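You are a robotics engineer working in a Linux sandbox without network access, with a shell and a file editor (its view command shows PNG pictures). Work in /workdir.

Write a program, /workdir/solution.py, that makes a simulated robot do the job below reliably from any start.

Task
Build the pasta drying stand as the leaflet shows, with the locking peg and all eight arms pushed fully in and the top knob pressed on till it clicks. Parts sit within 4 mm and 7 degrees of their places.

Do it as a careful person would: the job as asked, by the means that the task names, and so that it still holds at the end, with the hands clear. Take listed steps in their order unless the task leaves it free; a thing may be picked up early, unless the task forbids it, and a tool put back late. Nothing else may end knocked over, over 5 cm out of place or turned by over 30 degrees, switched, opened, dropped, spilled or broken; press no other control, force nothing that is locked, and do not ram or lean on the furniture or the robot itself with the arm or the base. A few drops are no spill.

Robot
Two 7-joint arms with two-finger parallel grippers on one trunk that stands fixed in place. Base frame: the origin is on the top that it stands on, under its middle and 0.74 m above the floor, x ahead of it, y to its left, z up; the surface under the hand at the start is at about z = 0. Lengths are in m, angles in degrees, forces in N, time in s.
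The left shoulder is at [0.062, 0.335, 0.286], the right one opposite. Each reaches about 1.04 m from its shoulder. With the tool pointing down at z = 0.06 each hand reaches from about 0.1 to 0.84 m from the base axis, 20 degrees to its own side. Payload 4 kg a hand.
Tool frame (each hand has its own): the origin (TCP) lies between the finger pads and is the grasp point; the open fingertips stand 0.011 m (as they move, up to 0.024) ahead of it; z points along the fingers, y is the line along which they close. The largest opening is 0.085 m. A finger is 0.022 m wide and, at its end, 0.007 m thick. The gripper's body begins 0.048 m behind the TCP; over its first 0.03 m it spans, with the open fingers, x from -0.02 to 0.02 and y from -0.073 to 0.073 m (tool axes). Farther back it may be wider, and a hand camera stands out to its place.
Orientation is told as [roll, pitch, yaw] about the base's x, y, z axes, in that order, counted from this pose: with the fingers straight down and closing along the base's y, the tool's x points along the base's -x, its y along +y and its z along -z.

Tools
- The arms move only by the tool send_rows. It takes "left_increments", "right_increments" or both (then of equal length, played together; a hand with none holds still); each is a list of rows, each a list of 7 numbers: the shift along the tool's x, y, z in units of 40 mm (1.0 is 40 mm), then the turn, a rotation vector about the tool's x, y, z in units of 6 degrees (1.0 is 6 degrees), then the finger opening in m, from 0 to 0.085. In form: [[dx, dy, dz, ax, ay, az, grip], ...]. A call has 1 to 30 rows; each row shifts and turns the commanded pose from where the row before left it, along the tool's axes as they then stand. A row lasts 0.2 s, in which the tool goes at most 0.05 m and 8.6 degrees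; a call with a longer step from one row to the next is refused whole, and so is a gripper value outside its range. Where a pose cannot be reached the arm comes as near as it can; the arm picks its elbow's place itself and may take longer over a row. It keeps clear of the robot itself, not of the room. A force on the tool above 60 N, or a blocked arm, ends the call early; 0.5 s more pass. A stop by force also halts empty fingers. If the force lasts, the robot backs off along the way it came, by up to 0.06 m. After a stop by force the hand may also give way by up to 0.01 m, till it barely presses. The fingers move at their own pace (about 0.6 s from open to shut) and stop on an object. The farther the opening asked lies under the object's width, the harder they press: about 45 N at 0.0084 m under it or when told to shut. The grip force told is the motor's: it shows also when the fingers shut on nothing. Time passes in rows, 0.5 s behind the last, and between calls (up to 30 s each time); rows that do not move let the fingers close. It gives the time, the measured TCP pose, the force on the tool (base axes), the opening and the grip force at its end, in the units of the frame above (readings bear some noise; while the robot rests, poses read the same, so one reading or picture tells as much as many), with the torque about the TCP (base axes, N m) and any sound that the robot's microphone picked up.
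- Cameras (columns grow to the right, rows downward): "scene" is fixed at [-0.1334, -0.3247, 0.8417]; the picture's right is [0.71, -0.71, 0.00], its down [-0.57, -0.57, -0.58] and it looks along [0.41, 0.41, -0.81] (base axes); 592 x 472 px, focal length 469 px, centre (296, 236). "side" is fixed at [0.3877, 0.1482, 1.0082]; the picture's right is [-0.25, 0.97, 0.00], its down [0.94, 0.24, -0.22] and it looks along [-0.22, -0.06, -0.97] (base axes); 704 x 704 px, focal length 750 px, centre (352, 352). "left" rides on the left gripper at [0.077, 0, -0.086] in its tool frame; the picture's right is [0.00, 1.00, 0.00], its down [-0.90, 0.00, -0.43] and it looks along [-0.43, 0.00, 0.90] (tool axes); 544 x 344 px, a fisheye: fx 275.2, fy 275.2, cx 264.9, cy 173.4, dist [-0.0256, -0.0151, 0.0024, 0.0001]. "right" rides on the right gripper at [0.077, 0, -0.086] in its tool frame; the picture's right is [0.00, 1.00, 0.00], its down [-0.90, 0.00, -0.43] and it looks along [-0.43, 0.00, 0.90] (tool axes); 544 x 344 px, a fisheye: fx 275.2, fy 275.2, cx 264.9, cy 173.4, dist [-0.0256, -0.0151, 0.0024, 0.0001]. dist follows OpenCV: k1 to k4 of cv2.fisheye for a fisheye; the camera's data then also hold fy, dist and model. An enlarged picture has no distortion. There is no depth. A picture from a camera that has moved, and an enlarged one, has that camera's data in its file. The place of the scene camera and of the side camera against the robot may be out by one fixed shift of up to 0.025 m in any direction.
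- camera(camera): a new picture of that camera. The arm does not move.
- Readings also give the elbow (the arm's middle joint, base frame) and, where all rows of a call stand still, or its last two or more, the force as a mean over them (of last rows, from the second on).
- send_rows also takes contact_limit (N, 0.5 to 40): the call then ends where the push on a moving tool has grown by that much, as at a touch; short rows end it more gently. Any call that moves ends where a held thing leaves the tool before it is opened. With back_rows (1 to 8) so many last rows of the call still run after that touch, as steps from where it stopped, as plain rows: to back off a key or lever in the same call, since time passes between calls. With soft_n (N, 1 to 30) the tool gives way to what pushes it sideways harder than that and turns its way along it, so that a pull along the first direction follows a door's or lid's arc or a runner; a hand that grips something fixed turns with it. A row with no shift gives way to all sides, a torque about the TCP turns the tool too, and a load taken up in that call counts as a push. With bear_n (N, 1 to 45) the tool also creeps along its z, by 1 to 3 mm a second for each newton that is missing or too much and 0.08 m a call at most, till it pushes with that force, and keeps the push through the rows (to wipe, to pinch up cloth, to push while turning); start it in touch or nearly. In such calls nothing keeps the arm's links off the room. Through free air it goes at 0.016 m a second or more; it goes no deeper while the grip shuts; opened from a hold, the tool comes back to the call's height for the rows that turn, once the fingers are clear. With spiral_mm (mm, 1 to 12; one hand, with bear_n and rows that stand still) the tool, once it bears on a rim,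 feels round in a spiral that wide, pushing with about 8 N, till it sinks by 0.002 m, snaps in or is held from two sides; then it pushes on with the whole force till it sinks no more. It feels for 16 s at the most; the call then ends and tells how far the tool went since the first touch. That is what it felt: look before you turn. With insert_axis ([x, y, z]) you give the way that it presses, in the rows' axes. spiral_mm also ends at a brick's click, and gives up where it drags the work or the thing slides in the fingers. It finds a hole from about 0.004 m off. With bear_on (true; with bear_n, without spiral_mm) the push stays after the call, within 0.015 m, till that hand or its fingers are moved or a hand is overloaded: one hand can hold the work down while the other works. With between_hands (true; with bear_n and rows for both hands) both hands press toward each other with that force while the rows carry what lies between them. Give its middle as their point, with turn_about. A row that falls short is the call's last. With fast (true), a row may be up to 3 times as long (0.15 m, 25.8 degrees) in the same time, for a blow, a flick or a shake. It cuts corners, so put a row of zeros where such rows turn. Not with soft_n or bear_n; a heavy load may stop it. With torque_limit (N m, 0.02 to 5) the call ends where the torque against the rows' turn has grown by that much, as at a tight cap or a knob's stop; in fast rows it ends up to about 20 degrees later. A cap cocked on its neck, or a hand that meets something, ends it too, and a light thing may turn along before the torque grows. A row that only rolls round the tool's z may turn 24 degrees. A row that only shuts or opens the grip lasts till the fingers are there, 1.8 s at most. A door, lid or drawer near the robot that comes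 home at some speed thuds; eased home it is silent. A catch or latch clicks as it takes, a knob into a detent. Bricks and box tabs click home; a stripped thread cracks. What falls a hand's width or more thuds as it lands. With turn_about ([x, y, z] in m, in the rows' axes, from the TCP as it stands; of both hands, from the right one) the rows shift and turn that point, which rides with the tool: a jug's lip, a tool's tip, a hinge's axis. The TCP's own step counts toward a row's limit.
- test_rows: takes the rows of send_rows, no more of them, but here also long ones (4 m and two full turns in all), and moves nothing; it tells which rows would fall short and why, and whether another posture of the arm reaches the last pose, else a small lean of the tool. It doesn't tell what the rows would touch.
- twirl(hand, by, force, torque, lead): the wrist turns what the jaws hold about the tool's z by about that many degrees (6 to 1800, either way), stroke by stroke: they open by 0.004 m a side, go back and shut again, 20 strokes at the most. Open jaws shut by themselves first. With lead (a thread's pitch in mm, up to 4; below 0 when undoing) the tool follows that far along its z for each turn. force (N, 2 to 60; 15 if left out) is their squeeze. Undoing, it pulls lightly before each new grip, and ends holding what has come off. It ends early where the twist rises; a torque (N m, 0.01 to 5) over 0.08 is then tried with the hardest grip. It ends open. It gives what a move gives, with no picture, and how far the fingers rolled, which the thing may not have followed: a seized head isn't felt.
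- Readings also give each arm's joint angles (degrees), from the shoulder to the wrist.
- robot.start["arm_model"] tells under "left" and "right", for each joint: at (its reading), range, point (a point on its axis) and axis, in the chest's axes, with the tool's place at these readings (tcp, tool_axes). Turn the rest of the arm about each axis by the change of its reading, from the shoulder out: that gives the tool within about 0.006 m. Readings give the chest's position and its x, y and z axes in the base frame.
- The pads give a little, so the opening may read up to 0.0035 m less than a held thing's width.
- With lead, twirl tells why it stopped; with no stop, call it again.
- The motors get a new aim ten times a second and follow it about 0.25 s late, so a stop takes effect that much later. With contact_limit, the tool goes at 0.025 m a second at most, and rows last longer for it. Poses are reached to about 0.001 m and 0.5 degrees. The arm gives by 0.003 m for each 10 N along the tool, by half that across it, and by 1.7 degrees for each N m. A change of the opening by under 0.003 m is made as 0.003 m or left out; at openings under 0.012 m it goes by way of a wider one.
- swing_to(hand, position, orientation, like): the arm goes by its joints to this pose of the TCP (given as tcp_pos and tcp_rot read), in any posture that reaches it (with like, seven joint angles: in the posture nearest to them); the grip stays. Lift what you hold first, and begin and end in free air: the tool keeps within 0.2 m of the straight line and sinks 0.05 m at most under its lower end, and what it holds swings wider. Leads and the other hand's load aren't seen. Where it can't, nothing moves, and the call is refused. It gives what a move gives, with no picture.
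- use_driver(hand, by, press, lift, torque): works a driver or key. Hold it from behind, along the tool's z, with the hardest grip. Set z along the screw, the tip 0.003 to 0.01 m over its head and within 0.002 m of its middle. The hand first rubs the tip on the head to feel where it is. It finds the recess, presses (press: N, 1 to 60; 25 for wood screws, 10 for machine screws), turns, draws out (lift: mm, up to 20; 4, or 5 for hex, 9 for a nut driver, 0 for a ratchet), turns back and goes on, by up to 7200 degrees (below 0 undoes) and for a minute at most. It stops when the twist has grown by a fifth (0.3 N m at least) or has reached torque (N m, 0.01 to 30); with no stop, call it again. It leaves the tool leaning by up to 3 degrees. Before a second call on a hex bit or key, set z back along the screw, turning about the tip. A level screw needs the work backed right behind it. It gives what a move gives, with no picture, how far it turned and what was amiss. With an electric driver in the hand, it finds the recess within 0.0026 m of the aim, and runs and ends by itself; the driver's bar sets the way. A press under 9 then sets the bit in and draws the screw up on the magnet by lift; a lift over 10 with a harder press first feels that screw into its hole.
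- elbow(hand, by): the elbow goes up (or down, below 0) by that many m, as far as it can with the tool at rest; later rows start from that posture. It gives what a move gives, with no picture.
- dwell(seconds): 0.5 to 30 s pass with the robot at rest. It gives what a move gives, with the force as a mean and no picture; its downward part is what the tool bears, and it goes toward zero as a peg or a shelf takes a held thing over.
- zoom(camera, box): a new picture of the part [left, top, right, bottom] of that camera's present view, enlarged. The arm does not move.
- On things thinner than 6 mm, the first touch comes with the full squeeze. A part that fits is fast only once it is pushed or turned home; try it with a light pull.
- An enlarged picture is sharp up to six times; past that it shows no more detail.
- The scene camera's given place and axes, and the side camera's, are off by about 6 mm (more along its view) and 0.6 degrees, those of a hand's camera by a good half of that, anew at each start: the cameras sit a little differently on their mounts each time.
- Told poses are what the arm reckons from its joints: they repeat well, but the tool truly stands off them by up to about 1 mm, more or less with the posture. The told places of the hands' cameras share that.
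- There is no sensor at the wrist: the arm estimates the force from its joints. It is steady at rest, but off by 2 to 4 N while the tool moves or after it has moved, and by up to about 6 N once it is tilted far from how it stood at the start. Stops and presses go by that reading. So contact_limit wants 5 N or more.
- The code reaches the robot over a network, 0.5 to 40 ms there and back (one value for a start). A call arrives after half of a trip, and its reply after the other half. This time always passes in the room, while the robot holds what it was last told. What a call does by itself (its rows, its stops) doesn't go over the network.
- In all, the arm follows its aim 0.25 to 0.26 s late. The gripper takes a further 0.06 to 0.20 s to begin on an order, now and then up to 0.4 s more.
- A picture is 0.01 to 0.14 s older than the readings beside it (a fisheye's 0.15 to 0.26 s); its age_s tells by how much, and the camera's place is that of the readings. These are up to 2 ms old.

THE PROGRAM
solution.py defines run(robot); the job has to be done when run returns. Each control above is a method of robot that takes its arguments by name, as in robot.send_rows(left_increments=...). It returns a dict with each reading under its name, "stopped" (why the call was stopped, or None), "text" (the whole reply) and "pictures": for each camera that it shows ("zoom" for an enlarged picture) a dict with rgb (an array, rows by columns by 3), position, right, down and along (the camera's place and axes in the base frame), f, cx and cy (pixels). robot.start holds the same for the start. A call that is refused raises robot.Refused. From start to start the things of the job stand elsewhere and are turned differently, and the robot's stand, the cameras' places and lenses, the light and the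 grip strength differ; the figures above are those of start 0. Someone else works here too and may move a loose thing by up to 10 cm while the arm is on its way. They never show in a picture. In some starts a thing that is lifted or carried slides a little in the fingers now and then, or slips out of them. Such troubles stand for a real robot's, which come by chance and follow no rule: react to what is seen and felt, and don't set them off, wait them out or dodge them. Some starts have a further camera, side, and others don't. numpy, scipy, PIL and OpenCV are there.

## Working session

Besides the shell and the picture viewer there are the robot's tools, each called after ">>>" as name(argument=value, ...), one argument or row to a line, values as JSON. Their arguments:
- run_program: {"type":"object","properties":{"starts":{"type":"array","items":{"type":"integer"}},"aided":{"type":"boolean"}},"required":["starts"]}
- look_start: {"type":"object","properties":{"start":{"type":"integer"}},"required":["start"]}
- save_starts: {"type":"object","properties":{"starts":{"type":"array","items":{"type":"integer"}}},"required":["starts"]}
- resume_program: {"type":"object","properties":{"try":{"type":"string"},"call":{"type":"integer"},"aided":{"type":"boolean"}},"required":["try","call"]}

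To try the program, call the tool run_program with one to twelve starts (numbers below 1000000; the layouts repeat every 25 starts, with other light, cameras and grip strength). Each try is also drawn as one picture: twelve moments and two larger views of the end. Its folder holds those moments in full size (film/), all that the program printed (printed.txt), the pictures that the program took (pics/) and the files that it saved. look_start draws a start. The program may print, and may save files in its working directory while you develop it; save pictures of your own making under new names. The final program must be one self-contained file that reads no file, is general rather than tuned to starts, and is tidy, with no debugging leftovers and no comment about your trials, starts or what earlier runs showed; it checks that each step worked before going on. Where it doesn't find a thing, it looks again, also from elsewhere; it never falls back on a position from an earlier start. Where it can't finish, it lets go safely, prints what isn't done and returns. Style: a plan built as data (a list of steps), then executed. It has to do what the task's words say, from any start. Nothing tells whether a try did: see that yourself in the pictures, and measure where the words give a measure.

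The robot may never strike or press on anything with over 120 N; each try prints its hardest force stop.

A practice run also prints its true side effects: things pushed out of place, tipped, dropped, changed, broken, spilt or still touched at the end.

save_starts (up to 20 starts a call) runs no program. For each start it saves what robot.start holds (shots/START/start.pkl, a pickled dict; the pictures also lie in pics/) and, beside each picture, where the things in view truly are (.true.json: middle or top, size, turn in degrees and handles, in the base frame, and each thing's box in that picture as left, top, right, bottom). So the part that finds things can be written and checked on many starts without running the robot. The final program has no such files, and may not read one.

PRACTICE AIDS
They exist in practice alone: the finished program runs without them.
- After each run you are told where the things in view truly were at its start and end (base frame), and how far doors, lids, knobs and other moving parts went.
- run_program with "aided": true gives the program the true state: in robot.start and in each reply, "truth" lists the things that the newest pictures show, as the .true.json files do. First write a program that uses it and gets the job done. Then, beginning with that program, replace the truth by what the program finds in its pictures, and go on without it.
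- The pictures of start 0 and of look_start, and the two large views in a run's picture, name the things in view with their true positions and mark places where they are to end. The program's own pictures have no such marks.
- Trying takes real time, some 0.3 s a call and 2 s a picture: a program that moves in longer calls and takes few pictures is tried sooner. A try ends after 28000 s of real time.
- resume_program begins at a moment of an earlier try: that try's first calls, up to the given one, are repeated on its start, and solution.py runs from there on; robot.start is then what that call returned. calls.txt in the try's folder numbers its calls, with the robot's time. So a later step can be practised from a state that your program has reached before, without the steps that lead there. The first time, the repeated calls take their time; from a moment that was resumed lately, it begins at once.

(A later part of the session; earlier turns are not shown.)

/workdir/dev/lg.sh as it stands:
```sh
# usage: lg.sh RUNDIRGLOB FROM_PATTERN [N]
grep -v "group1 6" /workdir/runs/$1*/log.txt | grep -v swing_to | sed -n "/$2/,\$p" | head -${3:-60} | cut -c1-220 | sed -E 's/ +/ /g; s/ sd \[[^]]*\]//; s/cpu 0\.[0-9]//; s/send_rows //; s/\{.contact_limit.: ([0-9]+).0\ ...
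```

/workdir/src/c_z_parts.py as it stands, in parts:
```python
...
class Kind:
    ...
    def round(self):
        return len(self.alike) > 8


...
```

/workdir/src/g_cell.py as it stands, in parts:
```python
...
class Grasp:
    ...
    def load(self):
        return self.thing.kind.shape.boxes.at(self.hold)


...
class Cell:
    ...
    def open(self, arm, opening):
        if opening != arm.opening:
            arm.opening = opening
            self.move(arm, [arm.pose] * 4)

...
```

```bash
cd /workdir && cat src/i_plan.py dev/hooks.py; ls runs/018_start7 runs/018_start7/film; sh dev/lg.sh 018 "^\[318" 60 | grep -v "NEW KEYS"
```

```text
# ---------------------------------------------------------------- choosing how to take a part

LIFT, HOVER, LET_GO = 0.035, 0.012, 0.0025
BLOCKED, REGRASP = 100.0, 3.0


def nearest_alike(kind, pose, like):
    """Of the poses in which a part looks the same as at `pose`, the one turned most nearly as `like` is."""
    pose = max((pose @ turned for turned in kind.alike), key=lambda pose: np.sum(pose[:3, :3] * like[:3, :3]))
    return pose @ turn("z", heading(inverse(pose) @ like)) if kind.round else pose


@functools.lru_cache(maxsize=None)
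def ways_to_hold(kind):
    """Each grip and hold in which the part is clear of the open hand, with what speaks against it."""
    return sorted(((cost + 0.2 * rank, grip, hold) for rank, grip in enumerate(kind.grips) for hold, cost in grip.holds()
                   if kind.shape.boxes.at(hold).gap(jaws(grip.opening) + WRIST) > 0.002), key=lambda way: way[0])


@dataclass(eq=False)
class Place:
    """A part's pose, the boxes that stand round it, and the shift by which the part leaves it."""

    kind: Kind
    pose: np.ndarray
    around: Boxes
    way_out: np.ndarray = field(default_factory=lambda: shift(z=LIFT))


@dataclass(order=True)
class Choice:
    """A grasp with the tool's pose at a place, and all that speaks against it."""

    cost: float
    grasp: Grasp = field(default=None, compare=False)
    tool: np.ndarray = field(default=None, compare=False)


class Planner(Scout):
    """Weighs the arms, parts and grips against each other."""

    def __init__(self, robot):
        super().__init__(robot)
        self.tried = []

    def seat(self, step):
        """Where the step's part is to be: on its host as that stands, or as it will stand."""
        host = self.stand[step.host].pose if step.host in self.stand else self.seat(STEPS[step.host])
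        return host @ step.seat

    def by_then(self, step, *without):
        """The boxes that will stand on the table when the step's turn has come."""
        earlier = itertools.takewhile(lambda other: other is not step, STEPS.values())
        earlier = [other for other in earlier if other.name not in self.stand]
        gone = [thing for thing in self.things if not thing.step and any(thing.kind is other.kind for other in earlier)]
        return sum((other.kind.shape.boxes.at(self.seat(other)) for other in earlier), self.boxes(*gone, *without))

    def place_of(self, step, *without):
        seat = self.seat(step)
        return Place(step.kind, seat, self.by_then(step, *without), frame(seat[:3, 2] * (step.depth * MM + HOVER)))

    def working_at(self, place, grasp, bound=BLOCKED):
        """The best tool pose for a grasp on a part at a place, with its cost, if that lies under the bound."""
        arm, grip, best = grasp.arm, grasp.grip, Choice(BLOCKED)
        obstacles = place.around + arm.surroundings
        for tool in sorted((place.pose @ turned @ inverse(grasp.hold) for turned in place.kind.alike), key=tilt):
            cost, room, aside = (tilt(tool) / 40) ** 2, 0.01, place.way_out @ tool
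            if cost >= min(bound, best.cost) or tilt(tool) > 100:
                break
            for pose, opening in ((tool, grip.opening), (tool, grip.width * MM), (aside, grip.width * MM),
                                  (backed(tool), grip.opening), (backed(tool, BEFORE / 2), grip.opening)):
                room = min(room, arm.room(pose, jaws(opening), obstacles))
                if room < 0.0015:
                    break
            else:
                cost += (arm.strain(tool) + arm.strain(aside)) / 2 + (1 - room / 0.01) ** 2
                best = min(best, Choice(cost, grasp, tool))
        return best

    def ways_at(self, place):
        """Every grasp that works at a place, the best first; those already tried in vain rank lower."""
        ways = []
        for arm, (against, grip, hold) in itertools.product(self.arms, ways_to_hold(place.kind)):
            way = self.working_at(place, Grasp(arm, None, grip, hold))
            way.cost += against + 0.15 * arm.parked + sum(0.7 for grasp in self.tried if grasp.arm is arm and grasp.hold is hold)
            ways += [way] if way.grasp else []
        return sorted(ways)

    def joined(self, ways, place, bound=BLOCKED):
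        """Of the ways that work at one place, the best that also works at another, with both tool poses."""
        best = Choice(bound), None
        for way in ways:
            there = self.working_at(place, way.grasp, best[0].cost - way.cost)
            if there.grasp:
                there.cost += way.cost + np.linalg.norm(there.tool[:3, 3] - way.tool[:3, 3])
                best = (there, way.tool) if there < best[0] else best
        return best

    def spots(self, thing, others):
        """Poses of the thing, at rest in all ways on the most open spots of the table."""
        others = sum((arm.column for arm in self.arms), FIXTURES[1:] + others)
        probe, shape, spots = Boxes.spanning((-1, 1, -1, 1, 0, 300)), thing.kind.shape, []
        grid = itertools.product(np.arange(0.2, 0.52, 0.03), np.arange(-0.36, self.stand["base"].pose[1, 3] + 0.25, 0.03))
        for spot in sorted(grid, key=lambda spot: -probe.at(shift(*spot)).gap(others, 0.2)):
            if len(spots) < 6 and all(np.hypot(*np.subtract(spot, other)) > 0.08 for other in spots):
                spots.append(spot)
        rests = [rest for rest in thing.kind.rests if shape.boxes.at(rest).corners()[..., 2].min() < MM]
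        poses = [standing(*spot, yaw) @ rest
                 for spot in spots for rest in rests for yaw in range(0, 90 if rest[2, 2] > 0.9 else 360, 45)]
        return [pose for pose in poses if shape.boxes.at(pose).gap(others) > 0.015]

    def plan(self, step):
        """How to take a part for the step, and the pose to set it down at first if that serves better."""
        things = [thing for thing in self.things if thing.kind is step.kind and not thing.step and thing.meant in (None, step)]
        things.sort(key=lambda thing: np.linalg.norm(thing.middle - self.seat(step)[:3, 3]))
        onward = self.ways_at(self.place_of(step, things[0]))
        best, taken, stopover = Choice(BLOCKED), None, None
        for thing in things:
            direct, _ = self.joined(onward, Place(step.kind, thing.pose, self.by_then(step, thing)), best.cost)
            best, taken = (direct, thing) if direct.grasp else (best, taken)
        for thing in things[:2] if best.cost > REGRASP + 2 else []:
            now, then = self.boxes(thing), self.by_then(step, thing)
            takes = self.ways_at(Place(step.kind, thing.pose, now))
            for pose in self.spots(thing, now + then) if takes else []:
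                second, _ = self.joined(onward, Place(step.kind, pose, then), best.cost - REGRASP - takes[0].cost)
                first, tool = self.joined(takes, Place(step.kind, shift(z=LET_GO) @ pose, now),
                                          (best.cost - REGRASP - second.cost) * bool(second.grasp))
                if first.grasp:
                    best, taken, stopover = Choice(first.cost + second.cost + REGRASP, first.grasp, tool), thing, pose
        if not best.grasp:
            raise Trouble(f"there is no way to take the {step.kind.name}")
        best.grasp.thing = taken
        return best, stopover


# ================= development hooks
import pickle,time as _time,traceback
np.set_printoptions(precision=2,suppress=True,linewidth=200)
_KN={'marble base':'marble base','tall post':'tall post','short post':'short post','square hub':'hub','top knob':'top knob','noodle wand':'noodle wand','drying arm':'drying arm','locking peg':'locking peg'}
_LOG=open('log.txt','w'); _S=dict(n=0,truth=[],t=0,cell=None,m=0)
def log(*a): print('[%d %.0fs]'%(_S['n'],_S['t']),*a,file=_LOG,flush=True)
class _Robot:
    def __init__(s,r): s._r=r; s.start=r.start; s.Refused=r.Refused; s._rec=open('replies.pkl','wb'); pickle.dump(s._slim(r.start),s._rec)
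    def _slim(s,d):
        d=dict(d); d['pictures']={k:dict(p,rgb=cv2.imencode('.png',p['rgb'])[1]) for k,p in (d.get('pictures') or {}).items()}; return d
    def __getattr__(s,name):
        def call(**kw):
            _S['n']+=1
            try: r=getattr(s._r,name)(**kw)
            except s.Refused as e: log('REFUSED',name,e); pickle.dump((name,kw,str(e)),s._rec); raise
            pickle.dump((name,kw,s._slim(r)),s._rec); s._rec.flush()
            _S['t']=r.get('time_s',_S['t'])
            if r.get('truth'): _S['truth']=r['truth']
            if name=='send_rows' and set(r)-_S.setdefault('keys',set(r)): log('NEW KEYS',{k:r[k] for k in set(r)-_S['keys']})
            extra=[x for x in r['text'].split('\n') if x.strip() and not x.startswith(('left_','right_','chest','time_s','left joints','right joints'))] if name not in('zoom','camera') else []
            h='left' if 'left_increments' in kw or kw.get('hand')=='left' else 'right'
            if extra or name=='swing_to' or 'contact_limit' in kw or 'bear_n' in kw: log('   ',name,h,{k:v for k,v in kw.items() if k in('contact_limit','bear_n')},r.get(h+'_tcp_pos'),'F',r.get(h+'_wrist_force'),'op',r.get(h+'_opening'),' '.join(extra)[:260])
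            return r
        return call
_measure=measure
def measure(views,shape,pose,prior,cover=Boxes()):
    out=_measure(views,shape,pose,prior,cover); d=to_twist(inverse(pose)@out[0]); c=carry(out[0],shape.middle)
    name=next((k.name for k in globals().values() if isinstance(k,Kind) and k.shape is shape),'group%d'%len(shape.solids))
    tr=[t for t in _S['truth'] if _KN.get(t['name'])==name]; e=''
    if tr: t=min(tr,key=lambda t:np.linalg.norm(c-t['centre'])); e='err %s tilt %s'%(((c-t['centre'])*1e3).round(1),t['tilt'])
    log('  measure',name,len(views),'sup %.2f'%out[2],'d',(d[:3]*1e3).round(1),np.degrees(d[3:]).round(1),'sd',(np.sqrt(np.diag(out[1])[:3])*1e3).round(1),e)
    return out
def _trace(cls,name,show=lambda s,a,r:''):
    f=getattr(cls,name,None)
    if f is None: return
    def g(s,*a,**k):
        t=_time.process_time(); _S['cell']=s
        r=f(s,*a,**k)
        log(name,show(s,a,r),'cpu %.1f'%(_time.process_time()-t)); return r
    setattr(cls,name,g)
_trace(Scout,'calibrate',lambda s,a,r:(a[0],(lambda m:(m[:3]*1e3,np.degrees(m[3:])))(to_twist(inverse(s.arms[HANDS.index(a[0])].lens.pose)@s.arms[HANDS.index(a[0])].mount)),s.stand['base'].pose[:3,3]*1e3,round(heading(s.stand['base'].pose),1)))
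_trace(Scout,'find',lambda s,a,r:(a[0][-1][0].name,r,s.things[-1].middle*1e3 if r else '',round(heading(s.things[-1].pose)) if r else ''))
_T=Trouble.__init__
def _tinit(s,*a): _T(s,*a); log('TROUBLE',*a)
Trouble.__init__=_tinit
_trace(Scout,'find_cross_hole',lambda s,a,r:(r,round(heading(a[1].pose))))
_trace(Builder,'plan',lambda s,a,r:(a[0].name,r[0].grasp.arm.name,(r[0].grasp.thing.middle*1e3).round(),'grip',a[0].kind.grips.index(r[0].grasp.grip),'tilt %.0f'%tilt(r[0].tool),'cost %.1f'%r[0].cost,None if r[1] is None else r[1][:3,3]))
for _n in('set_down','relocate','press','push_again','gave_way','find_stand','put_aside'): _trace(Builder,_n,lambda s,a,r:(getattr(a[0],'name','') if a else '',r if isinstance(r,(bool,np.bool_)) else ''))
_trace(Builder,'look_over',lambda s,a,r:(a[0].name,s.offset(a[0],s.stand[a[0].name])*1e3,'yaw %.1f'%heading(inverse(s.stand['base'].pose)@s.stand[a[0].host if a[0].level else a[0].name].pose)))
_KINDS=[k for k in list(globals().values()) if isinstance(k,Kind)]
def _save(b,name):
    st=dict(b.robot.start); st['pictures']={k:dict(p,rgb=p['rgb'].shape) for k,p in st['pictures'].items() if k in HANDS}; st.pop('truth',0); st.pop('text',0)
    d=dict(start=st,n=_S['n'],task=name,mounts=[a.mount for a in b.arms],openings=[a.opening for a in b.arms],readings={k:v for k,v in b.readings.items() if k not in('pictures','truth')},
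      things=[(t.kind.name,t.pose,t.lost,t.meant and t.meant.name,t.step and t.step.name) for t in b.things])
    pickle.dump(d,open('state_%03d_%s.pkl'%(_S['n'],name.replace(' the ',' ').replace(' ','_')),'wb'))
def _load(robot,d):
    st=d['start']; st['pictures']={k:dict(p,rgb=np.zeros(p['rgb'],np.uint8)) for k,p in st['pictures'].items()}; robot.start=st
    b=Builder(robot); b.readings.update(d['readings']); b.unexplored=Boxes(); _S['n']=d['n']
    for a,m,o in zip(b.arms,d['mounts'],d['openings']): a.mount,a.opening=m,o
    b.things=[Thing(next(k for k in _KINDS if k.name==n),p,l,STEPS.get(m),STEPS.get(s)) for n,p,l,m,s in d['things']]
    b.stand={'base':b.things[0],**{n:t for n in STEPS for t in b.things if t.step is STEPS[n]}}
    return b
_carry_out=carry_out
def carry_out(b,task,*a):
    _S['cell']=b
    if task.startswith(('fit','check','keep the top')): _save(b,task)
    log('=====',task)
    if task.replace(' the ',' ')==_S.get('stop'): raise SystemExit
    return _carry_out(b,task,*a)
_run=run
def run(robot):
    t=_time.time(); r=_Robot(robot)
    if 'STATE' in globals():
        d=pickle.loads(STATE); b=_load(r,d); globals()['Builder']=lambda robot:b
        del PLAN[:[p[0] for p in PLAN].index(d.get('task','fit the lower arm 1'))]
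    try: _run(r)
    except SystemExit: pass
    except BaseException: log(traceback.format_exc()); print(traceback.format_exc()[-300:])
    print('calls',_S['n'],'real %.0f cpu %.0f'%(_time.time()-t,_time.process_time()))
runs/018_start7:
calls.txt
film
film.png
log.txt
pics
printed.txt
replies.pkl
solution.py
state_182_fit_lower_arm_1.pkl
state_250_fit_lower_arm_2.pkl

runs/018_start7/film:
00_0s.png
01_41s.png
02_78s.png
03_107s.png
04_144s.png
05_209s.png
06_275s.png
07_344s.png
08_425s.png
09_528s.png
10_689s.png
11_826s.png
318 right cl12 [0.4012, 0.0837, 0.1745] F [-1.2, -0.7, 0.8] op 0.0192 
321 drying arm 2 sup 0.70 d [-2.5 0.7 0.6] [0. -0.3 -0. ] err [-0.9 0.1 -4. ] tilt 3
322 OVERSHOOT 0.004
323 right cl8 [0.3974, 0.0859, 0.1806] F [2.8, -2.9, -1.4] op 0.0096 
325 push_again ('lower arm 2', '') 
325 TROUBLE the lower arm 2 is not fully home
326 group16 1 sup 0.50 d [-0.4 -1.3 -0.4] [-0.4 0.3 0.1] 
327 hub 1 sup 0.66 d [0.5 0.4 -0.7] [0.2 0.1 0.1] err [-1.3 0.5 -1.1] tilt 0
328 drying arm 1 sup 0.75 d [0.2 -0.6 3.2] [-0.3 2.9 0. ] err [-0.8 -0.4 -2.3] tilt 3
328 look_over ('lower arm 2', ([0.37, -0.04, 2.8 ]), 'yaw -0.4') 
330 drying arm 1 sup 0.54 d [0. -0.2 -0.6] [0.3 0.1 0. ] err [-1.6 -0.5 -2.5] tilt 3
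332 right cl12 [0.4053, 0.0808, 0.1731] F [-1.7, 0.6, -0.5] op 0.0192 
335 drying arm 2 sup 0.58 d [1.9 0.2 -0.6] [-0.2 -0.7 -0. ] err [-1.2 0.5 -1.4] tilt 3
336 OVERSHOOT 0.004
337 right cl8 [0.4027, 0.0836, 0.178] F [2.1, -1.4, 3.1] op 0.0096 
339 push_again ('lower arm 2', '') 
340 group16 1 sup 0.51 d [-0.8 1.1 0.5] [-0.3 0.4 -0.1] 
341 hub 1 sup 0.68 d [0.6 -0. -0.9] [-0.1 -0. -0.1] err [-0.5 -0. -0.4] tilt 0
342 drying arm 1 sup 0.64 d [0.3 -0.7 1.9] [-0.5 3.6 0. ] err [-0.8 0.7 -1.2] tilt 4
342 look_over ('lower arm 2', ([0.07, -0.15, 1.85]), 'yaw -0.5') 
345 drying arm 1 sup 0.77 d [-0.1 -0.5 0.6] [-0.3 -0.1 -0. ] err [-0.3 0.3 -1. ] tilt 4
347 left cl12 [0.4019, 0.083, 0.1736] F [-2.0, 0.2, 0.5] op 0.0192 
350 drying arm 2 sup 0.66 d [-1.5 0.4 -0.3] [-0.1 0.7 0. ] err [-0.9 0.1 -1.7] tilt 4
351 OVERSHOOT 0.004
352 left cl8 [0.3985, 0.0857, 0.1793] F [1.0, -1.7, -1.3] op 0.0096 
354 push_again ('lower arm 2', '') cpu 1.0
355 group16 1 sup 0.60 d [1.2 -0.6 -0.1] [-0.3 0.2 0.5] 
356 hub 1 sup 0.74 d [-0. -0.1 -0.4] [0.2 -0. -0.1] err [-0.4 -0.2 -0.5] tilt 0
357 drying arm 1 sup 0.78 d [0.1 -0.4 2. ] [-0.1 2.6 0. ] err [-0.5 0.2 -1.9] tilt 3
357 look_over ('lower arm 2', ([0.73, -0.41, 2.11]), 'yaw -0.5') 
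359 drying arm 1 sup 0.67 d [0.1 0.1 -0.2] [0. -0.1 0. ] err [-0.6 0.4 -1.8] tilt 3
361 left cl12 [0.4032, 0.0824, 0.1781] F [-0.8, 0.0, -0.4] op 0.0192 
364 drying arm 2 sup 0.65 d [-4.1 0.5 0.3] [0.1 1.8 -0. ] err [-0.6 0. -3.7] tilt 3
365 OVERSHOOT 0.004
366 left cl8 [0.3999, 0.0851, 0.1857] F [2.8, -3.6, -2.8] op 0.0096 
368 push_again ('lower arm 2', '') cpu 1.0
368 TROUBLE the lower arm 2 is not fully home
369 group16 1 sup 0.63 d [-0.2 0.5 -0.2] [-0.3 0.3 -0.3] 
370 hub 1 sup 0.73 d [-0.1 0.1 -0.6] [0. -0. 0.] err [-0.8 -0.3 -0.8] tilt 0
371 drying arm 1 sup 0.74 d [0.2 -0.2 2.6] [-0.8 2. -0. ] err [-0.3 -0.7 -0.3] tilt 3
371 look_over ('lower arm 2', ([-0.09, -0.31, 2.5 ]), 'yaw -0.5') 
373 drying arm 1 sup 0.66 d [0.2 0.5 0.5] [0.1 0.2 0. ] err [0.2 -0.7 -0.8] tilt 3
375 left cl12 [0.4074, 0.081, 0.1746] F [-2.8, -0.8, 0.0] op 0.0192 
378 drying arm 2 sup 0.65 d [0.9 1.1 -1. ] [0.6 -1. 0. ] err [-0.8 -0.5 -1. ] tilt 3
379 OVERSHOOT 0.004
```

```bash
cd /workdir && cat > /tmp/tr.py <<'E'
import pickle,sys,numpy as np,glob
f=open(glob.glob(f'/workdir/runs/{sys.argv[1]}*/replies.pkl')[0],'rb'); st=pickle.load(f); n=int(sys.argv[2]); first=True
while True:
    try: name,kw,r=pickle.load(f)
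    except EOFError: break
    n+=1
    if isinstance(r,str) or not r.get('truth'): continue
    T=r['truth']
    if first: print(T[0]); first=False
    hub=[t for t in T if t['name']=='square hub' and t['centre'][2]>0.1]
    if hub: H=np.array(hub[0]['centre'])
    out=[]
    for t in T:
        if t['name'] in('drying arm','locking peg') and (t['centre'][2]>0.04 or np.linalg.norm(np.array(t['centre'][:2])-H[:2])<0.16):
            d=(np.array(t['centre'])-H)*1e3; out.append('%s r%.1f z%.1f t%s'%(t['name'][0],np.hypot(*d[:2]),d[2],t['tilt']))
    print(n,name[:4],'H',(H*1e3).round(1) if hub else '',' | '.join(out))
E
python3 /tmp/tr.py 018 182 | awk 'NR==1 || ($1>=200 && $1<=300)' | cut -c1-400 | head -90
```

```text
{'name': 'marble base', 'centre': [0.333, 0.126, 0.034], 'size': [0.15, 0.15, 0.068], 'yaw': -122.0, 'tilt': 0, 'foot_top_z': [0.0, 0.068]}
200 send H [334. 126. 163.] l r47.5 z-113.0 t30 | d r101.5 z-1.0 t0
201 send H [334. 127. 163.] l r48.4 z-113.0 t30 | d r93.0 z0.0 t0
202 zoom H [334. 127. 163.] l r48.4 z-113.0 t30 | d r93.0 z0.0 t0
203 send H [336. 128. 163.] l r50.2 z-111.0 t30 | d r80.5 z0.0 t0
204 send H [333. 126. 163.] l r47.5 z-113.0 t30 | d r81.6 z-4.0 t4
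205 send H [333. 126. 163.] l r47.5 z-113.0 t30 | d r81.6 z-4.0 t4
206 zoom H [333. 126. 163.] l r47.5 z-113.0 t30 | d r81.6 z-4.0 t4
207 zoom H [333. 126. 163.] l r47.5 z-113.0 t30 | d r81.6 z-4.0 t4
208 zoom H [333. 126. 163.] l r47.5 z-113.0 t30 | d r81.6 z-4.0 t4
209 send H [333. 126. 163.] l r47.5 z-113.0 t30 | d r81.6 z-4.0 t4
210 zoom H [333. 126. 163.] l r47.5 z-113.0 t30 | d r81.6 z-4.0 t4
211 send H [333. 126. 163.] l r47.5 z-113.0 t30 | d r81.6 z-4.0 t4
212 send H [333. 126. 163.] l r47.5 z-113.0 t30 | d r81.6 z-4.0 t4
213 send H [334. 126. 163.] l r48.0 z-113.0 t30 | d r82.2 z-4.0 t3
214 zoom H [334. 126. 163.] l r48.0 z-113.0 t30 | d r82.2 z-4.0 t3
215 zoom H [334. 126. 163.] l r48.0 z-113.0 t30 | d r82.2 z-4.0 t3
216 send H [333. 126. 163.] l r47.5 z-113.0 t30 | d r81.6 z0.0 t1
217 send H [336. 130. 164.] l r52.0 z-112.0 t30 | d r81.3 z0.0 t1
218 send H [333. 126. 163.] l r48.4 z-113.0 t30 | d r80.8 z-3.0 t3
219 send H [333. 126. 163.] l r48.4 z-113.0 t30 | d r80.8 z-3.0 t3
220 zoom H [333. 126. 163.] l r48.4 z-113.0 t30 | d r80.8 z-3.0 t3
221 zoom H [333. 126. 163.] l r48.4 z-113.0 t30 | d r80.8 z-3.0 t3
222 zoom H [333. 126. 163.] l r48.4 z-113.0 t30 | d r80.8 z-3.0 t3
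223 send H [333. 126. 163.] l r48.4 z-113.0 t30 | d r80.8 z-3.0 t3
224 zoom H [333. 126. 163.] l r48.4 z-113.0 t30 | d r80.8 z-3.0 t3
225 send H [333. 126. 163.] l r48.4 z-113.0 t30 | d r80.8 z-3.0 t3
226 send H [333. 126. 163.] l r48.4 z-113.0 t30 | d r80.8 z-3.0 t3
227 send H [333. 126. 163.] l r48.4 z-113.0 t30 | d r80.8 z-3.0 t3
228 zoom H [333. 126. 163.] l r48.4 z-113.0 t30 | d r80.8 z-3.0 t3
229 zoom H [333. 126. 163.] l r48.4 z-113.0 t30 | d r80.8 z-3.0 t3
230 send H [333. 126. 163.] l r48.4 z-113.0 t30 | d r81.3 z-1.0 t0
231 send H [335. 128. 163.] l r49.7 z-112.0 t30 | d r80.5 z0.0 t1
232 send H [333. 126. 163.] l r47.9 z-113.0 t30 | d r81.3 z-3.0 t3
233 send H [333. 126. 163.] l r47.9 z-113.0 t30 | d r81.3 z-3.0 t3
234 zoom H [333. 126. 163.] l r47.9 z-113.0 t30 | d r81.3 z-3.0 t3
235 zoom H [333. 126. 163.] l r47.9 z-113.0 t30 | d r81.3 z-3.0 t3
236 zoom H [333. 126. 163.] l r47.9 z-113.0 t30 | d r81.3 z-3.0 t3
237 send H [333. 126. 163.] l r47.9 z-113.0 t30 | d r81.3 z-3.0 t3
238 zoom H [333. 126. 163.] l r47.9 z-113.0 t30 | d r81.3 z-3.0 t3
239 send H [333. 126. 163.] l r47.9 z-113.0 t30 | d r81.3 z-3.0 t3
240 send H [333. 126. 163.] l r47.9 z-113.0 t30 | d r81.3 z-3.0 t3
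241 send H [333. 126. 163.] l r48.4 z-113.0 t30 | d r81.3 z-4.0 t3
242 zoom H [333. 126. 163.] l r48.4 z-113.0 t30 | d r81.3 z-4.0 t3
243 zoom H [333. 126. 163.] l r48.4 z-113.0 t30 | d r81.3 z-4.0 t3
244 send H [333. 126. 163.] l r47.9 z-113.0 t30 | d r81.6 z0.0 t0
245 send H [335. 128. 164.] l r49.7 z-113.0 t30 | d r80.8 z-1.0 t0
246 send H [334. 126. 163.] l r48.4 z-113.0 t30 | d r81.3 z-3.0 t3
247 send H [334. 126. 163.] l r48.4 z-113.0 t30 | d r81.3 z-3.0 t3
248 zoom H [334. 126. 163.] l r48.4 z-113.0 t30 | d r81.3 z-3.0 t3
249 zoom H [334. 126. 163.] l r48.4 z-113.0 t30 | d r81.3 z-3.0 t3
250 zoom H [334. 126. 163.] l r48.4 z-113.0 t30 | d r81.3 z-3.0 t3
251 send H [334. 126. 163.] l r48.4 z-113.0 t30 | d r81.3 z-3.0 t3
252 zoom H [334. 126. 163.] l r48.4 z-113.0 t30 | d r81.3 z-3.0 t3
253 send H [334. 126. 163.] l r48.4 z-113.0 t30 | d r81.3 z-3.0 t3
254 send H [334. 126. 163.] l r48.4 z-113.0 t30 | d r81.3 z-3.0 t3
255 send H [334. 126. 163.] l r48.4 z-113.0 t30 | d r81.3 z-3.0 t3
256 send H [334. 126. 163.] l r48.4 z-113.0 t30 | d r81.3 z-3.0 t3 | d r297.9 z-107.0 t0
257 send H [334. 126. 163.] l r48.4 z-113.0 t30 | d r81.3 z-3.0 t3 | d r40.8 z62.0 t0
258 zoom H [334. 126. 163.] l r48.4 z-113.0 t30 | d r81.3 z-3.0 t3 | d r40.8 z62.0 t0
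259 zoom H [334. 126. 163.] l r48.4 z-113.0 t30 | d r81.3 z-3.0 t3 | d r40.8 z62.0 t0
260 send H [334. 126. 163.] l r48.4 z-113.0 t30 | d r81.3 z-3.0 t3 | d r114.9 z0.0 t0
261 zoom H [334. 126. 163.] l r48.4 z-113.0 t30 | d r81.3 z-3.0 t3 | d r114.9 z0.0 t0
262 zoom H [334. 126. 163.] l r48.4 z-113.0 t30 | d r81.3 z-3.0 t3 | d r114.9 z0.0 t0
263 send H [334. 126. 163.] l r48.4 z-113.0 t30 | d r81.3 z-3.0 t3 | d r110.1 z0.0 t1
264 send H [334. 126. 163.] l r48.4 z-113.0 t30 | d r81.3 z-3.0 t3 | d r106.6 z-1.0 t0
265 send H [334. 126. 163.] l r48.4 z-113.0 t30 | d r81.3 z-3.0 t3 | d r100.7 z0.0 t1
266 send H [330. 128. 163.] l r47.9 z-112.0 t31 | d r81.6 z-3.0 t4 | d r100.2 z0.0 t0
267 send H [333. 126. 163.] l r47.9 z-113.0 t31 | d r80.8 z-3.0 t3 | d r108.3 z-2.0 t1
268 send H [333. 126. 163.] l r47.9 z-113.0 t31 | d r80.8 z-3.0 t3 | d r42.8 z63.0 t1
269 zoom H [333. 126. 163.] l r47.9 z-113.0 t31 | d r80.8 z-3.0 t3 | d r42.8 z63.0 t1
270 zoom H [333. 126. 163.] l r47.9 z-113.0 t31 | d r80.8 z-3.0 t3 | d r42.8 z64.0 t1
271 send H [333. 126. 163.] l r47.9 z-113.0 t31 | d r80.8 z-3.0 t3 | d r115.8 z-1.0 t1
272 zoom H [333. 126. 163.] l r47.9 z-113.0 t31 | d r80.8 z-3.0 t3 | d r115.8 z-1.0 t1
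273 zoom H [333. 126. 163.] l r47.9 z-113.0 t31 | d r80.8 z-3.0 t3 | d r115.8 z-1.0 t1
274 send H [333. 126. 163.] l r47.9 z-113.0 t31 | d r80.8 z-3.0 t3 | d r112.2 z0.0 t0
275 send H [333. 126. 163.] l r47.9 z-113.0 t31 | d r80.8 z-3.0 t3 | d r106.3 z1.0 t0
276 send H [333. 126. 163.] l r47.9 z-113.0 t31 | d r80.8 z-3.0 t3 | d r102.7 z0.0 t0
277 send H [334. 126. 163.] l r48.4 z-113.0 t31 | d r81.1 z-3.0 t3 | d r92.4 z0.0 t0
278 zoom H [334. 126. 163.] l r48.4 z-113.0 t31 | d r81.1 z-3.0 t3 | d r92.4 z0.0 t0
279 send H [331. 128. 163.] l r48.3 z-112.0 t31 | d r81.8 z-3.0 t4 | d r81.3 z1.0 t0
280 send H [334. 126. 163.] l r48.4 z-113.0 t31 | d r81.3 z-3.0 t3 | d r81.3 z-3.0 t3
281 send H [334. 126. 163.] l r48.4 z-113.0 t31 | d r81.3 z-3.0 t3 | d r81.3 z-3.0 t3
282 zoom H [334. 126. 163.] l r48.4 z-113.0 t31 | d r81.3 z-3.0 t3 | d r81.3 z-3.0 t3
283 zoom H [334. 126. 163.] l r48.4 z-113.0 t31 | d r81.3 z-3.0 t3 | d r81.3 z-3.0 t3
284 zoom H [334. 126. 163.] l r48.4 z-113.0 t31 | d r81.3 z-3.0 t3 | d r81.3 z-3.0 t3
285 send H [334. 126. 163.] l r48.4 z-113.0 t31 | d r81.3 z-3.0 t3 | d r81.3 z-3.0 t3
286 send H [334. 126. 163.] l r48.4 z-113.0 t31 | d r81.3 z-3.0 t3 | d r81.3 z-3.0 t3
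287 send H [334. 126. 163.] l r48.4 z-113.0 t31 | d r81.3 z-3.0 t3 | d r81.3 z-3.0 t3
288 zoom H [334. 126. 163.] l r48.4 z-113.0 t31 | d r81.3 z-3.0 t3 | d r81.3 z-3.0 t3
```

View /workdir/runs/018_start7/film.png

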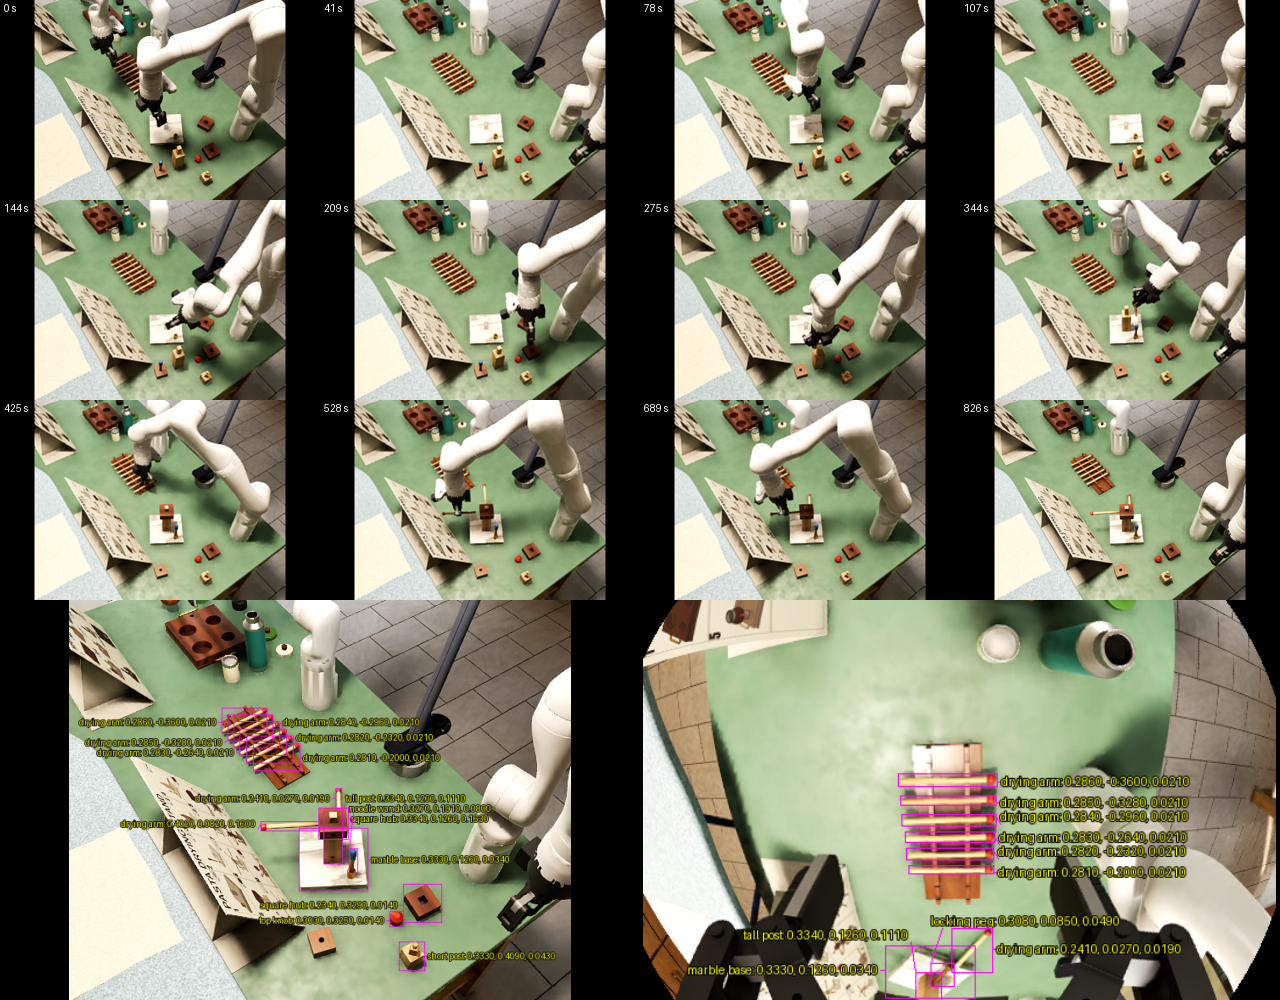

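```bash
cd /workdir && python3 /tmp/tr.py 018 182 | awk '$1>=375' | cut -c1-200 | awk '{k=$0; sub(/^[0-9]+ [a-z]+ /,"",k); if(k!=p)print; p=k}' | head -70; cat runs/018_start7/printed.txt | tail -30; ls runs; ls shots/7 shots/7/pics; python3 -c "
import json,glob
for s in (0,1,7):
    f=glob.glob(f'shots/{s}/pics/*scene*.true.json')[0]; d=json.load(open(f)); print(s,type(d), list(d) if isinstance(d,dict) else '')
    L=d if isinstance(d,list) else d.get('things')
    seen=set()
    for t in L:
        if t['name'] not in seen: seen.add(t['name']); print('  ',{k:v for k,v in t.items() if k in('name','size')}, [k for k in t if k not in('name','size','centre','yaw','tilt','box','foot_top_z')])
"
```

```text
{'name': 'marble base', 'centre': [0.333, 0.126, 0.034], 'size': [0.15, 0.15, 0.068], 'yaw': -122.0, 'tilt': 0, 'foot_top_z': [0.0, 0.068]}
375 send H [334. 126. 163.] l r48.9 z-113.0 t31 | d r135.8 z-144.0 t90 | d r80.8 z-3.0 t3
376 send H [334. 126. 163.] l r48.9 z-113.0 t30 | d r135.8 z-144.0 t90 | d r80.8 z-3.0 t3
379 send H [334. 126. 163.] l r48.9 z-113.0 t30 | d r135.8 z-144.0 t90 | d r81.3 z0.0 t1
380 send H [331. 128. 163.] l r48.3 z-113.0 t30 | d r135.3 z-144.0 t90 | d r81.3 z0.0 t0
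381 send H [334. 126. 163.] l r48.9 z-113.0 t31 | d r135.8 z-144.0 t90 | d r81.3 z-3.0 t3
390 send H [334. 126. 163.] l r48.9 z-113.0 t30 | d r135.8 z-144.0 t90 | d r81.3 z-4.0 t3
393 send H [334. 127. 166.] l r49.7 z-116.0 t30 | d r136.6 z-147.0 t90 | d r81.3 z-2.0 t2
394 send H [331. 129. 167.] l r49.2 z-116.0 t31 | d r136.0 z-148.0 t90 | d r81.3 z-1.0 t1
395 send H [334. 126. 163.] l r48.0 z-113.0 t31 | d r135.8 z-144.0 t90 | d r81.3 z-4.0 t3
404 send H [334. 126. 163.] l r48.9 z-113.0 t30 | d r135.8 z-144.0 t90 | d r81.3 z-4.0 t4
407 send H [334. 127. 168.] l r48.9 z-118.0 t30 | d r136.6 z-149.0 t90 | d r81.3 z-2.0 t3
408 send H [331. 129. 169.] l r49.2 z-118.0 t31 | d r136.0 z-150.0 t90 | d r81.3 z-2.0 t2
409 send H [334. 126. 163.] l r48.0 z-113.0 t31 | d r135.8 z-144.0 t90 | d r80.8 z-3.0 t3
418 send H [334. 126. 163.] l r48.0 z-113.0 t30 | d r135.8 z-144.0 t90 | d r80.8 z-4.0 t3
420 zoom H [334. 126. 163.] l r48.9 z-113.0 t30 | d r135.8 z-144.0 t90 | d r80.8 z-4.0 t3
421 send H [334. 126. 163.] l r48.9 z-113.0 t30 | d r135.8 z-144.0 t90 | d r80.5 z-1.0 t0
422 send H [331. 128. 164.] l r48.3 z-114.0 t31 | d r135.3 z-145.0 t90 | d r81.3 z-1.0 t1
423 send H [334. 126. 163.] l r48.0 z-113.0 t31 | d r135.8 z-144.0 t90 | d r81.3 z-3.0 t3
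433 send H [333. 125. 163.] l r47.5 z-113.0 t30 | d r134.4 z-144.0 t90 | d r80.8 z-3.0 t4
436 send H [334. 127. 165.] l r48.9 z-115.0 t30 | d r136.6 z-146.0 t90 | d r81.3 z0.0 t1
437 send H [331. 128. 165.] l r48.3 z-114.0 t31 | d r135.3 z-146.0 t90 | d r80.5 z0.0 t1
438 send H [334. 126. 163.] l r48.0 z-113.0 t30 | d r135.8 z-144.0 t90 | d r80.5 z-3.0 t3
450 send H [334. 126. 163.] l r48.0 z-113.0 t30 | d r135.8 z-144.0 t90 | d r80.8 z0.0 t0
451 send H [331. 128. 164.] l r48.8 z-114.0 t30 | d r135.3 z-145.0 t90 | d r80.8 z-1.0 t0
452 send H [334. 126. 163.] l r48.0 z-114.0 t31 | d r135.8 z-144.0 t90 | d r80.8 z-3.0 t3
461 send H [334. 126. 163.] l r48.0 z-114.0 t30 | d r135.8 z-144.0 t90 | d r81.3 z-3.0 t3
464 send H [334. 127. 163.] l r48.9 z-114.0 t30 | d r136.6 z-144.0 t90 | d r81.8 z0.0 t1
465 send H [331. 129. 163.] l r49.6 z-113.0 t30 | d r136.0 z-144.0 t90 | d r81.8 z1.0 t1
466 send H [334. 127. 163.] l r48.9 z-114.0 t31 | d r136.6 z-144.0 t90 | d r81.8 z-3.0 t3
475 send H [334. 127. 163.] l r48.9 z-114.0 t30 | d r136.6 z-144.0 t90 | d r81.3 z-3.0 t3
478 send H [334. 127. 168.] l r48.9 z-118.0 t31 | d r136.6 z-149.0 t90 | d r80.5 z-1.0 t1
479 send H [331. 128. 168.] l r48.8 z-118.0 t30 | d r135.3 z-149.0 t90 | d r80.5 z-1.0 t1
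480 send H [334. 126. 163.] l r48.0 z-114.0 t31 | d r135.8 z-144.0 t90 | d r80.5 z-3.0 t3
489 send H [334. 126. 163.] l r48.0 z-114.0 t30 | d r135.8 z-144.0 t90 | d r81.0 z-4.0 t3
492 send H [334. 127. 163.] l r48.9 z-114.0 t30 | d r136.6 z-144.0 t90 | d r81.8 z1.0 t1
493 send H [331. 128. 163.] l r48.8 z-113.0 t30 | d r135.3 z-144.0 t90 | d r80.5 z1.0 t1
494 send H [334. 126. 163.] l r48.0 z-114.0 t31 | d r135.8 z-144.0 t90 | d r80.5 z-3.0 t3
503 send H [334. 126. 163.] l r48.0 z-114.0 t30 | d r135.8 z-144.0 t90 | d r80.5 z-3.0 t3
506 send H [334. 127. 163.] l r48.9 z-113.0 t30 | d r136.6 z-144.0 t90 | d r81.3 z1.0 t1
507 send H [331. 128. 163.] l r48.8 z-113.0 t30 | d r135.3 z-144.0 t90 | d r81.3 z1.0 t1
508 send H [334. 127. 163.] l r48.9 z-114.0 t31 | d r136.6 z-144.0 t90 | d r81.3 z-3.0 t3
517 send H [334. 127. 163.] l r48.9 z-114.0 t30 | d r136.6 z-144.0 t90 | d r81.3 z-3.0 t3
520 send H [334. 126. 163.] l r48.0 z-114.0 t30 | d r135.8 z-144.0 t90 | d r81.6 z1.0 t1
521 send H [331. 128. 163.] l r48.8 z-113.0 t30 | d r135.3 z-144.0 t90 | d r80.8 z1.0 t1
522 send H [334. 127. 163.] l r49.4 z-114.0 t31 | d r136.6 z-144.0 t90 | d r81.3 z-3.0 t3
531 send H [333. 126. 163.] l r48.0 z-114.0 t30 | d r135.1 z-144.0 t90 | d r81.6 z-3.0 t3
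534 send H [334. 127. 167.] l r49.4 z-117.0 t30 | d r136.6 z-148.0 t90 | d r81.8 z0.0 t1
535 send H [331. 128. 166.] l r48.8 z-115.0 t31 | d r135.3 z-147.0 t90 | d r81.0 z0.0 t1
536 send H [334. 126. 163.] l r48.5 z-114.0 t30 | d r135.8 z-144.0 t90 | d r81.0 z-3.0 t3
fit the lower arm 1: the lower arm 1 is not fully home
fit the lower arm 2: the lower arm 2 is not fully home
fit the lower arm 2: the lower arm 2 is not fully home
fit the lower arm 2: the lower arm 2 is not fully home
fit the lower arm 2: the lower arm 2 is not fully home
fit the lower arm 2: the lower arm 2 is not fully home
fit the lower arm 2: the lower arm 2 is not fully home
not done: fit the lower arm 2; fit the lower arm 3; fit the lower arm 4; fit the short post; fit the upper hub; fit the upper arm 1; fit the upper arm 2; fit the upper arm 3; fit the upper arm 4; fit the top knob; check the locking peg; check the lower arm 1; check the lower arm 2; check the lower arm 3; check the lower arm 4; check the upper arm 1; check the upper arm 2; check the upper arm 3; check the upper arm 4
calls 541 real 753 cpu 33
002_start0
003_start0
004_start0
005_start1
006_start1
007_start1
008_start1
009_start1
010_start1
011_start1
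012_start1
013_start1
014_start0
015_start2
015_start26
015_start3
015_start30
015_start31
015_start34
015_start4
015_start7
016_start2
016_start4
017_start7
017_start8
018_start7
shots/7:
pics
start.pkl

shots/7/pics:
000_left.json
000_left.png
000_left.true.json
000_right.json
000_right.png
000_right.true.json
000_scene.json
000_scene.png
000_scene.true.json
000_side.json
000_side.png
000_side.true.json
0 <class 'dict'> ['time_s', 'things']
   {'name': 'marble base', 'size': [0.15, 0.15, 0.068]} []
   {'name': 'tall post', 'size': [0.038, 0.038, 0.173]} []
   {'name': 'locking peg', 'size': [0.104, 0.017, 0.017]} []
   {'name': 'square hub', 'size': [0.058, 0.058, 0.028]} []
   {'name': 'drying arm', 'size': [0.141, 0.015, 0.015]} []
   {'name': 'short post', 'size': [0.034, 0.034, 0.086]} []
   {'name': 'noodle wand', 'size': [0.015, 0.015, 0.112]} []
   {'name': 'top knob', 'size': [0.029, 0.029, 0.028]} []
1 <class 'dict'> ['time_s', 'things']
   {'name': 'marble base', 'size': [0.15, 0.15, 0.068]} []
   {'name': 'tall post', 'size': [0.038, 0.038, 0.173]} []
   {'name': 'locking peg', 'size': [0.104, 0.017, 0.017]} []
   {'name': 'square hub', 'size': [0.058, 0.058, 0.028]} []
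   {'name': 'drying arm', 'size': [0.141, 0.015, 0.015]} []
   {'name': 'short post', 'size': [0.034, 0.034, 0.086]} []
   {'name': 'noodle wand', 'size': [0.015, 0.015, 0.112]} []
   {'name': 'top knob', 'size': [0.029, 0.029, 0.028]} []
7 <class 'dict'> ['time_s', 'things']
   {'name': 'marble base', 'size': [0.15, 0.15, 0.068]} []
   {'name': 'tall post', 'size': [0.038, 0.038, 0.173]} []
   {'name': 'locking peg', 'size': [0.104, 0.017, 0.017]} []
   {'name': 'square hub', 'size': [0.058, 0.058, 0.028]} []
   {'name': 'drying arm', 'size': [0.141, 0.015, 0.015]} []
   {'name': 'short post', 'size': [0.034, 0.034, 0.086]} []
   {'name': 'noodle wand', 'size': [0.015, 0.015, 0.112]} []
   {'name': 'top knob', 'size': [0.029, 0.029, 0.028]} []
```

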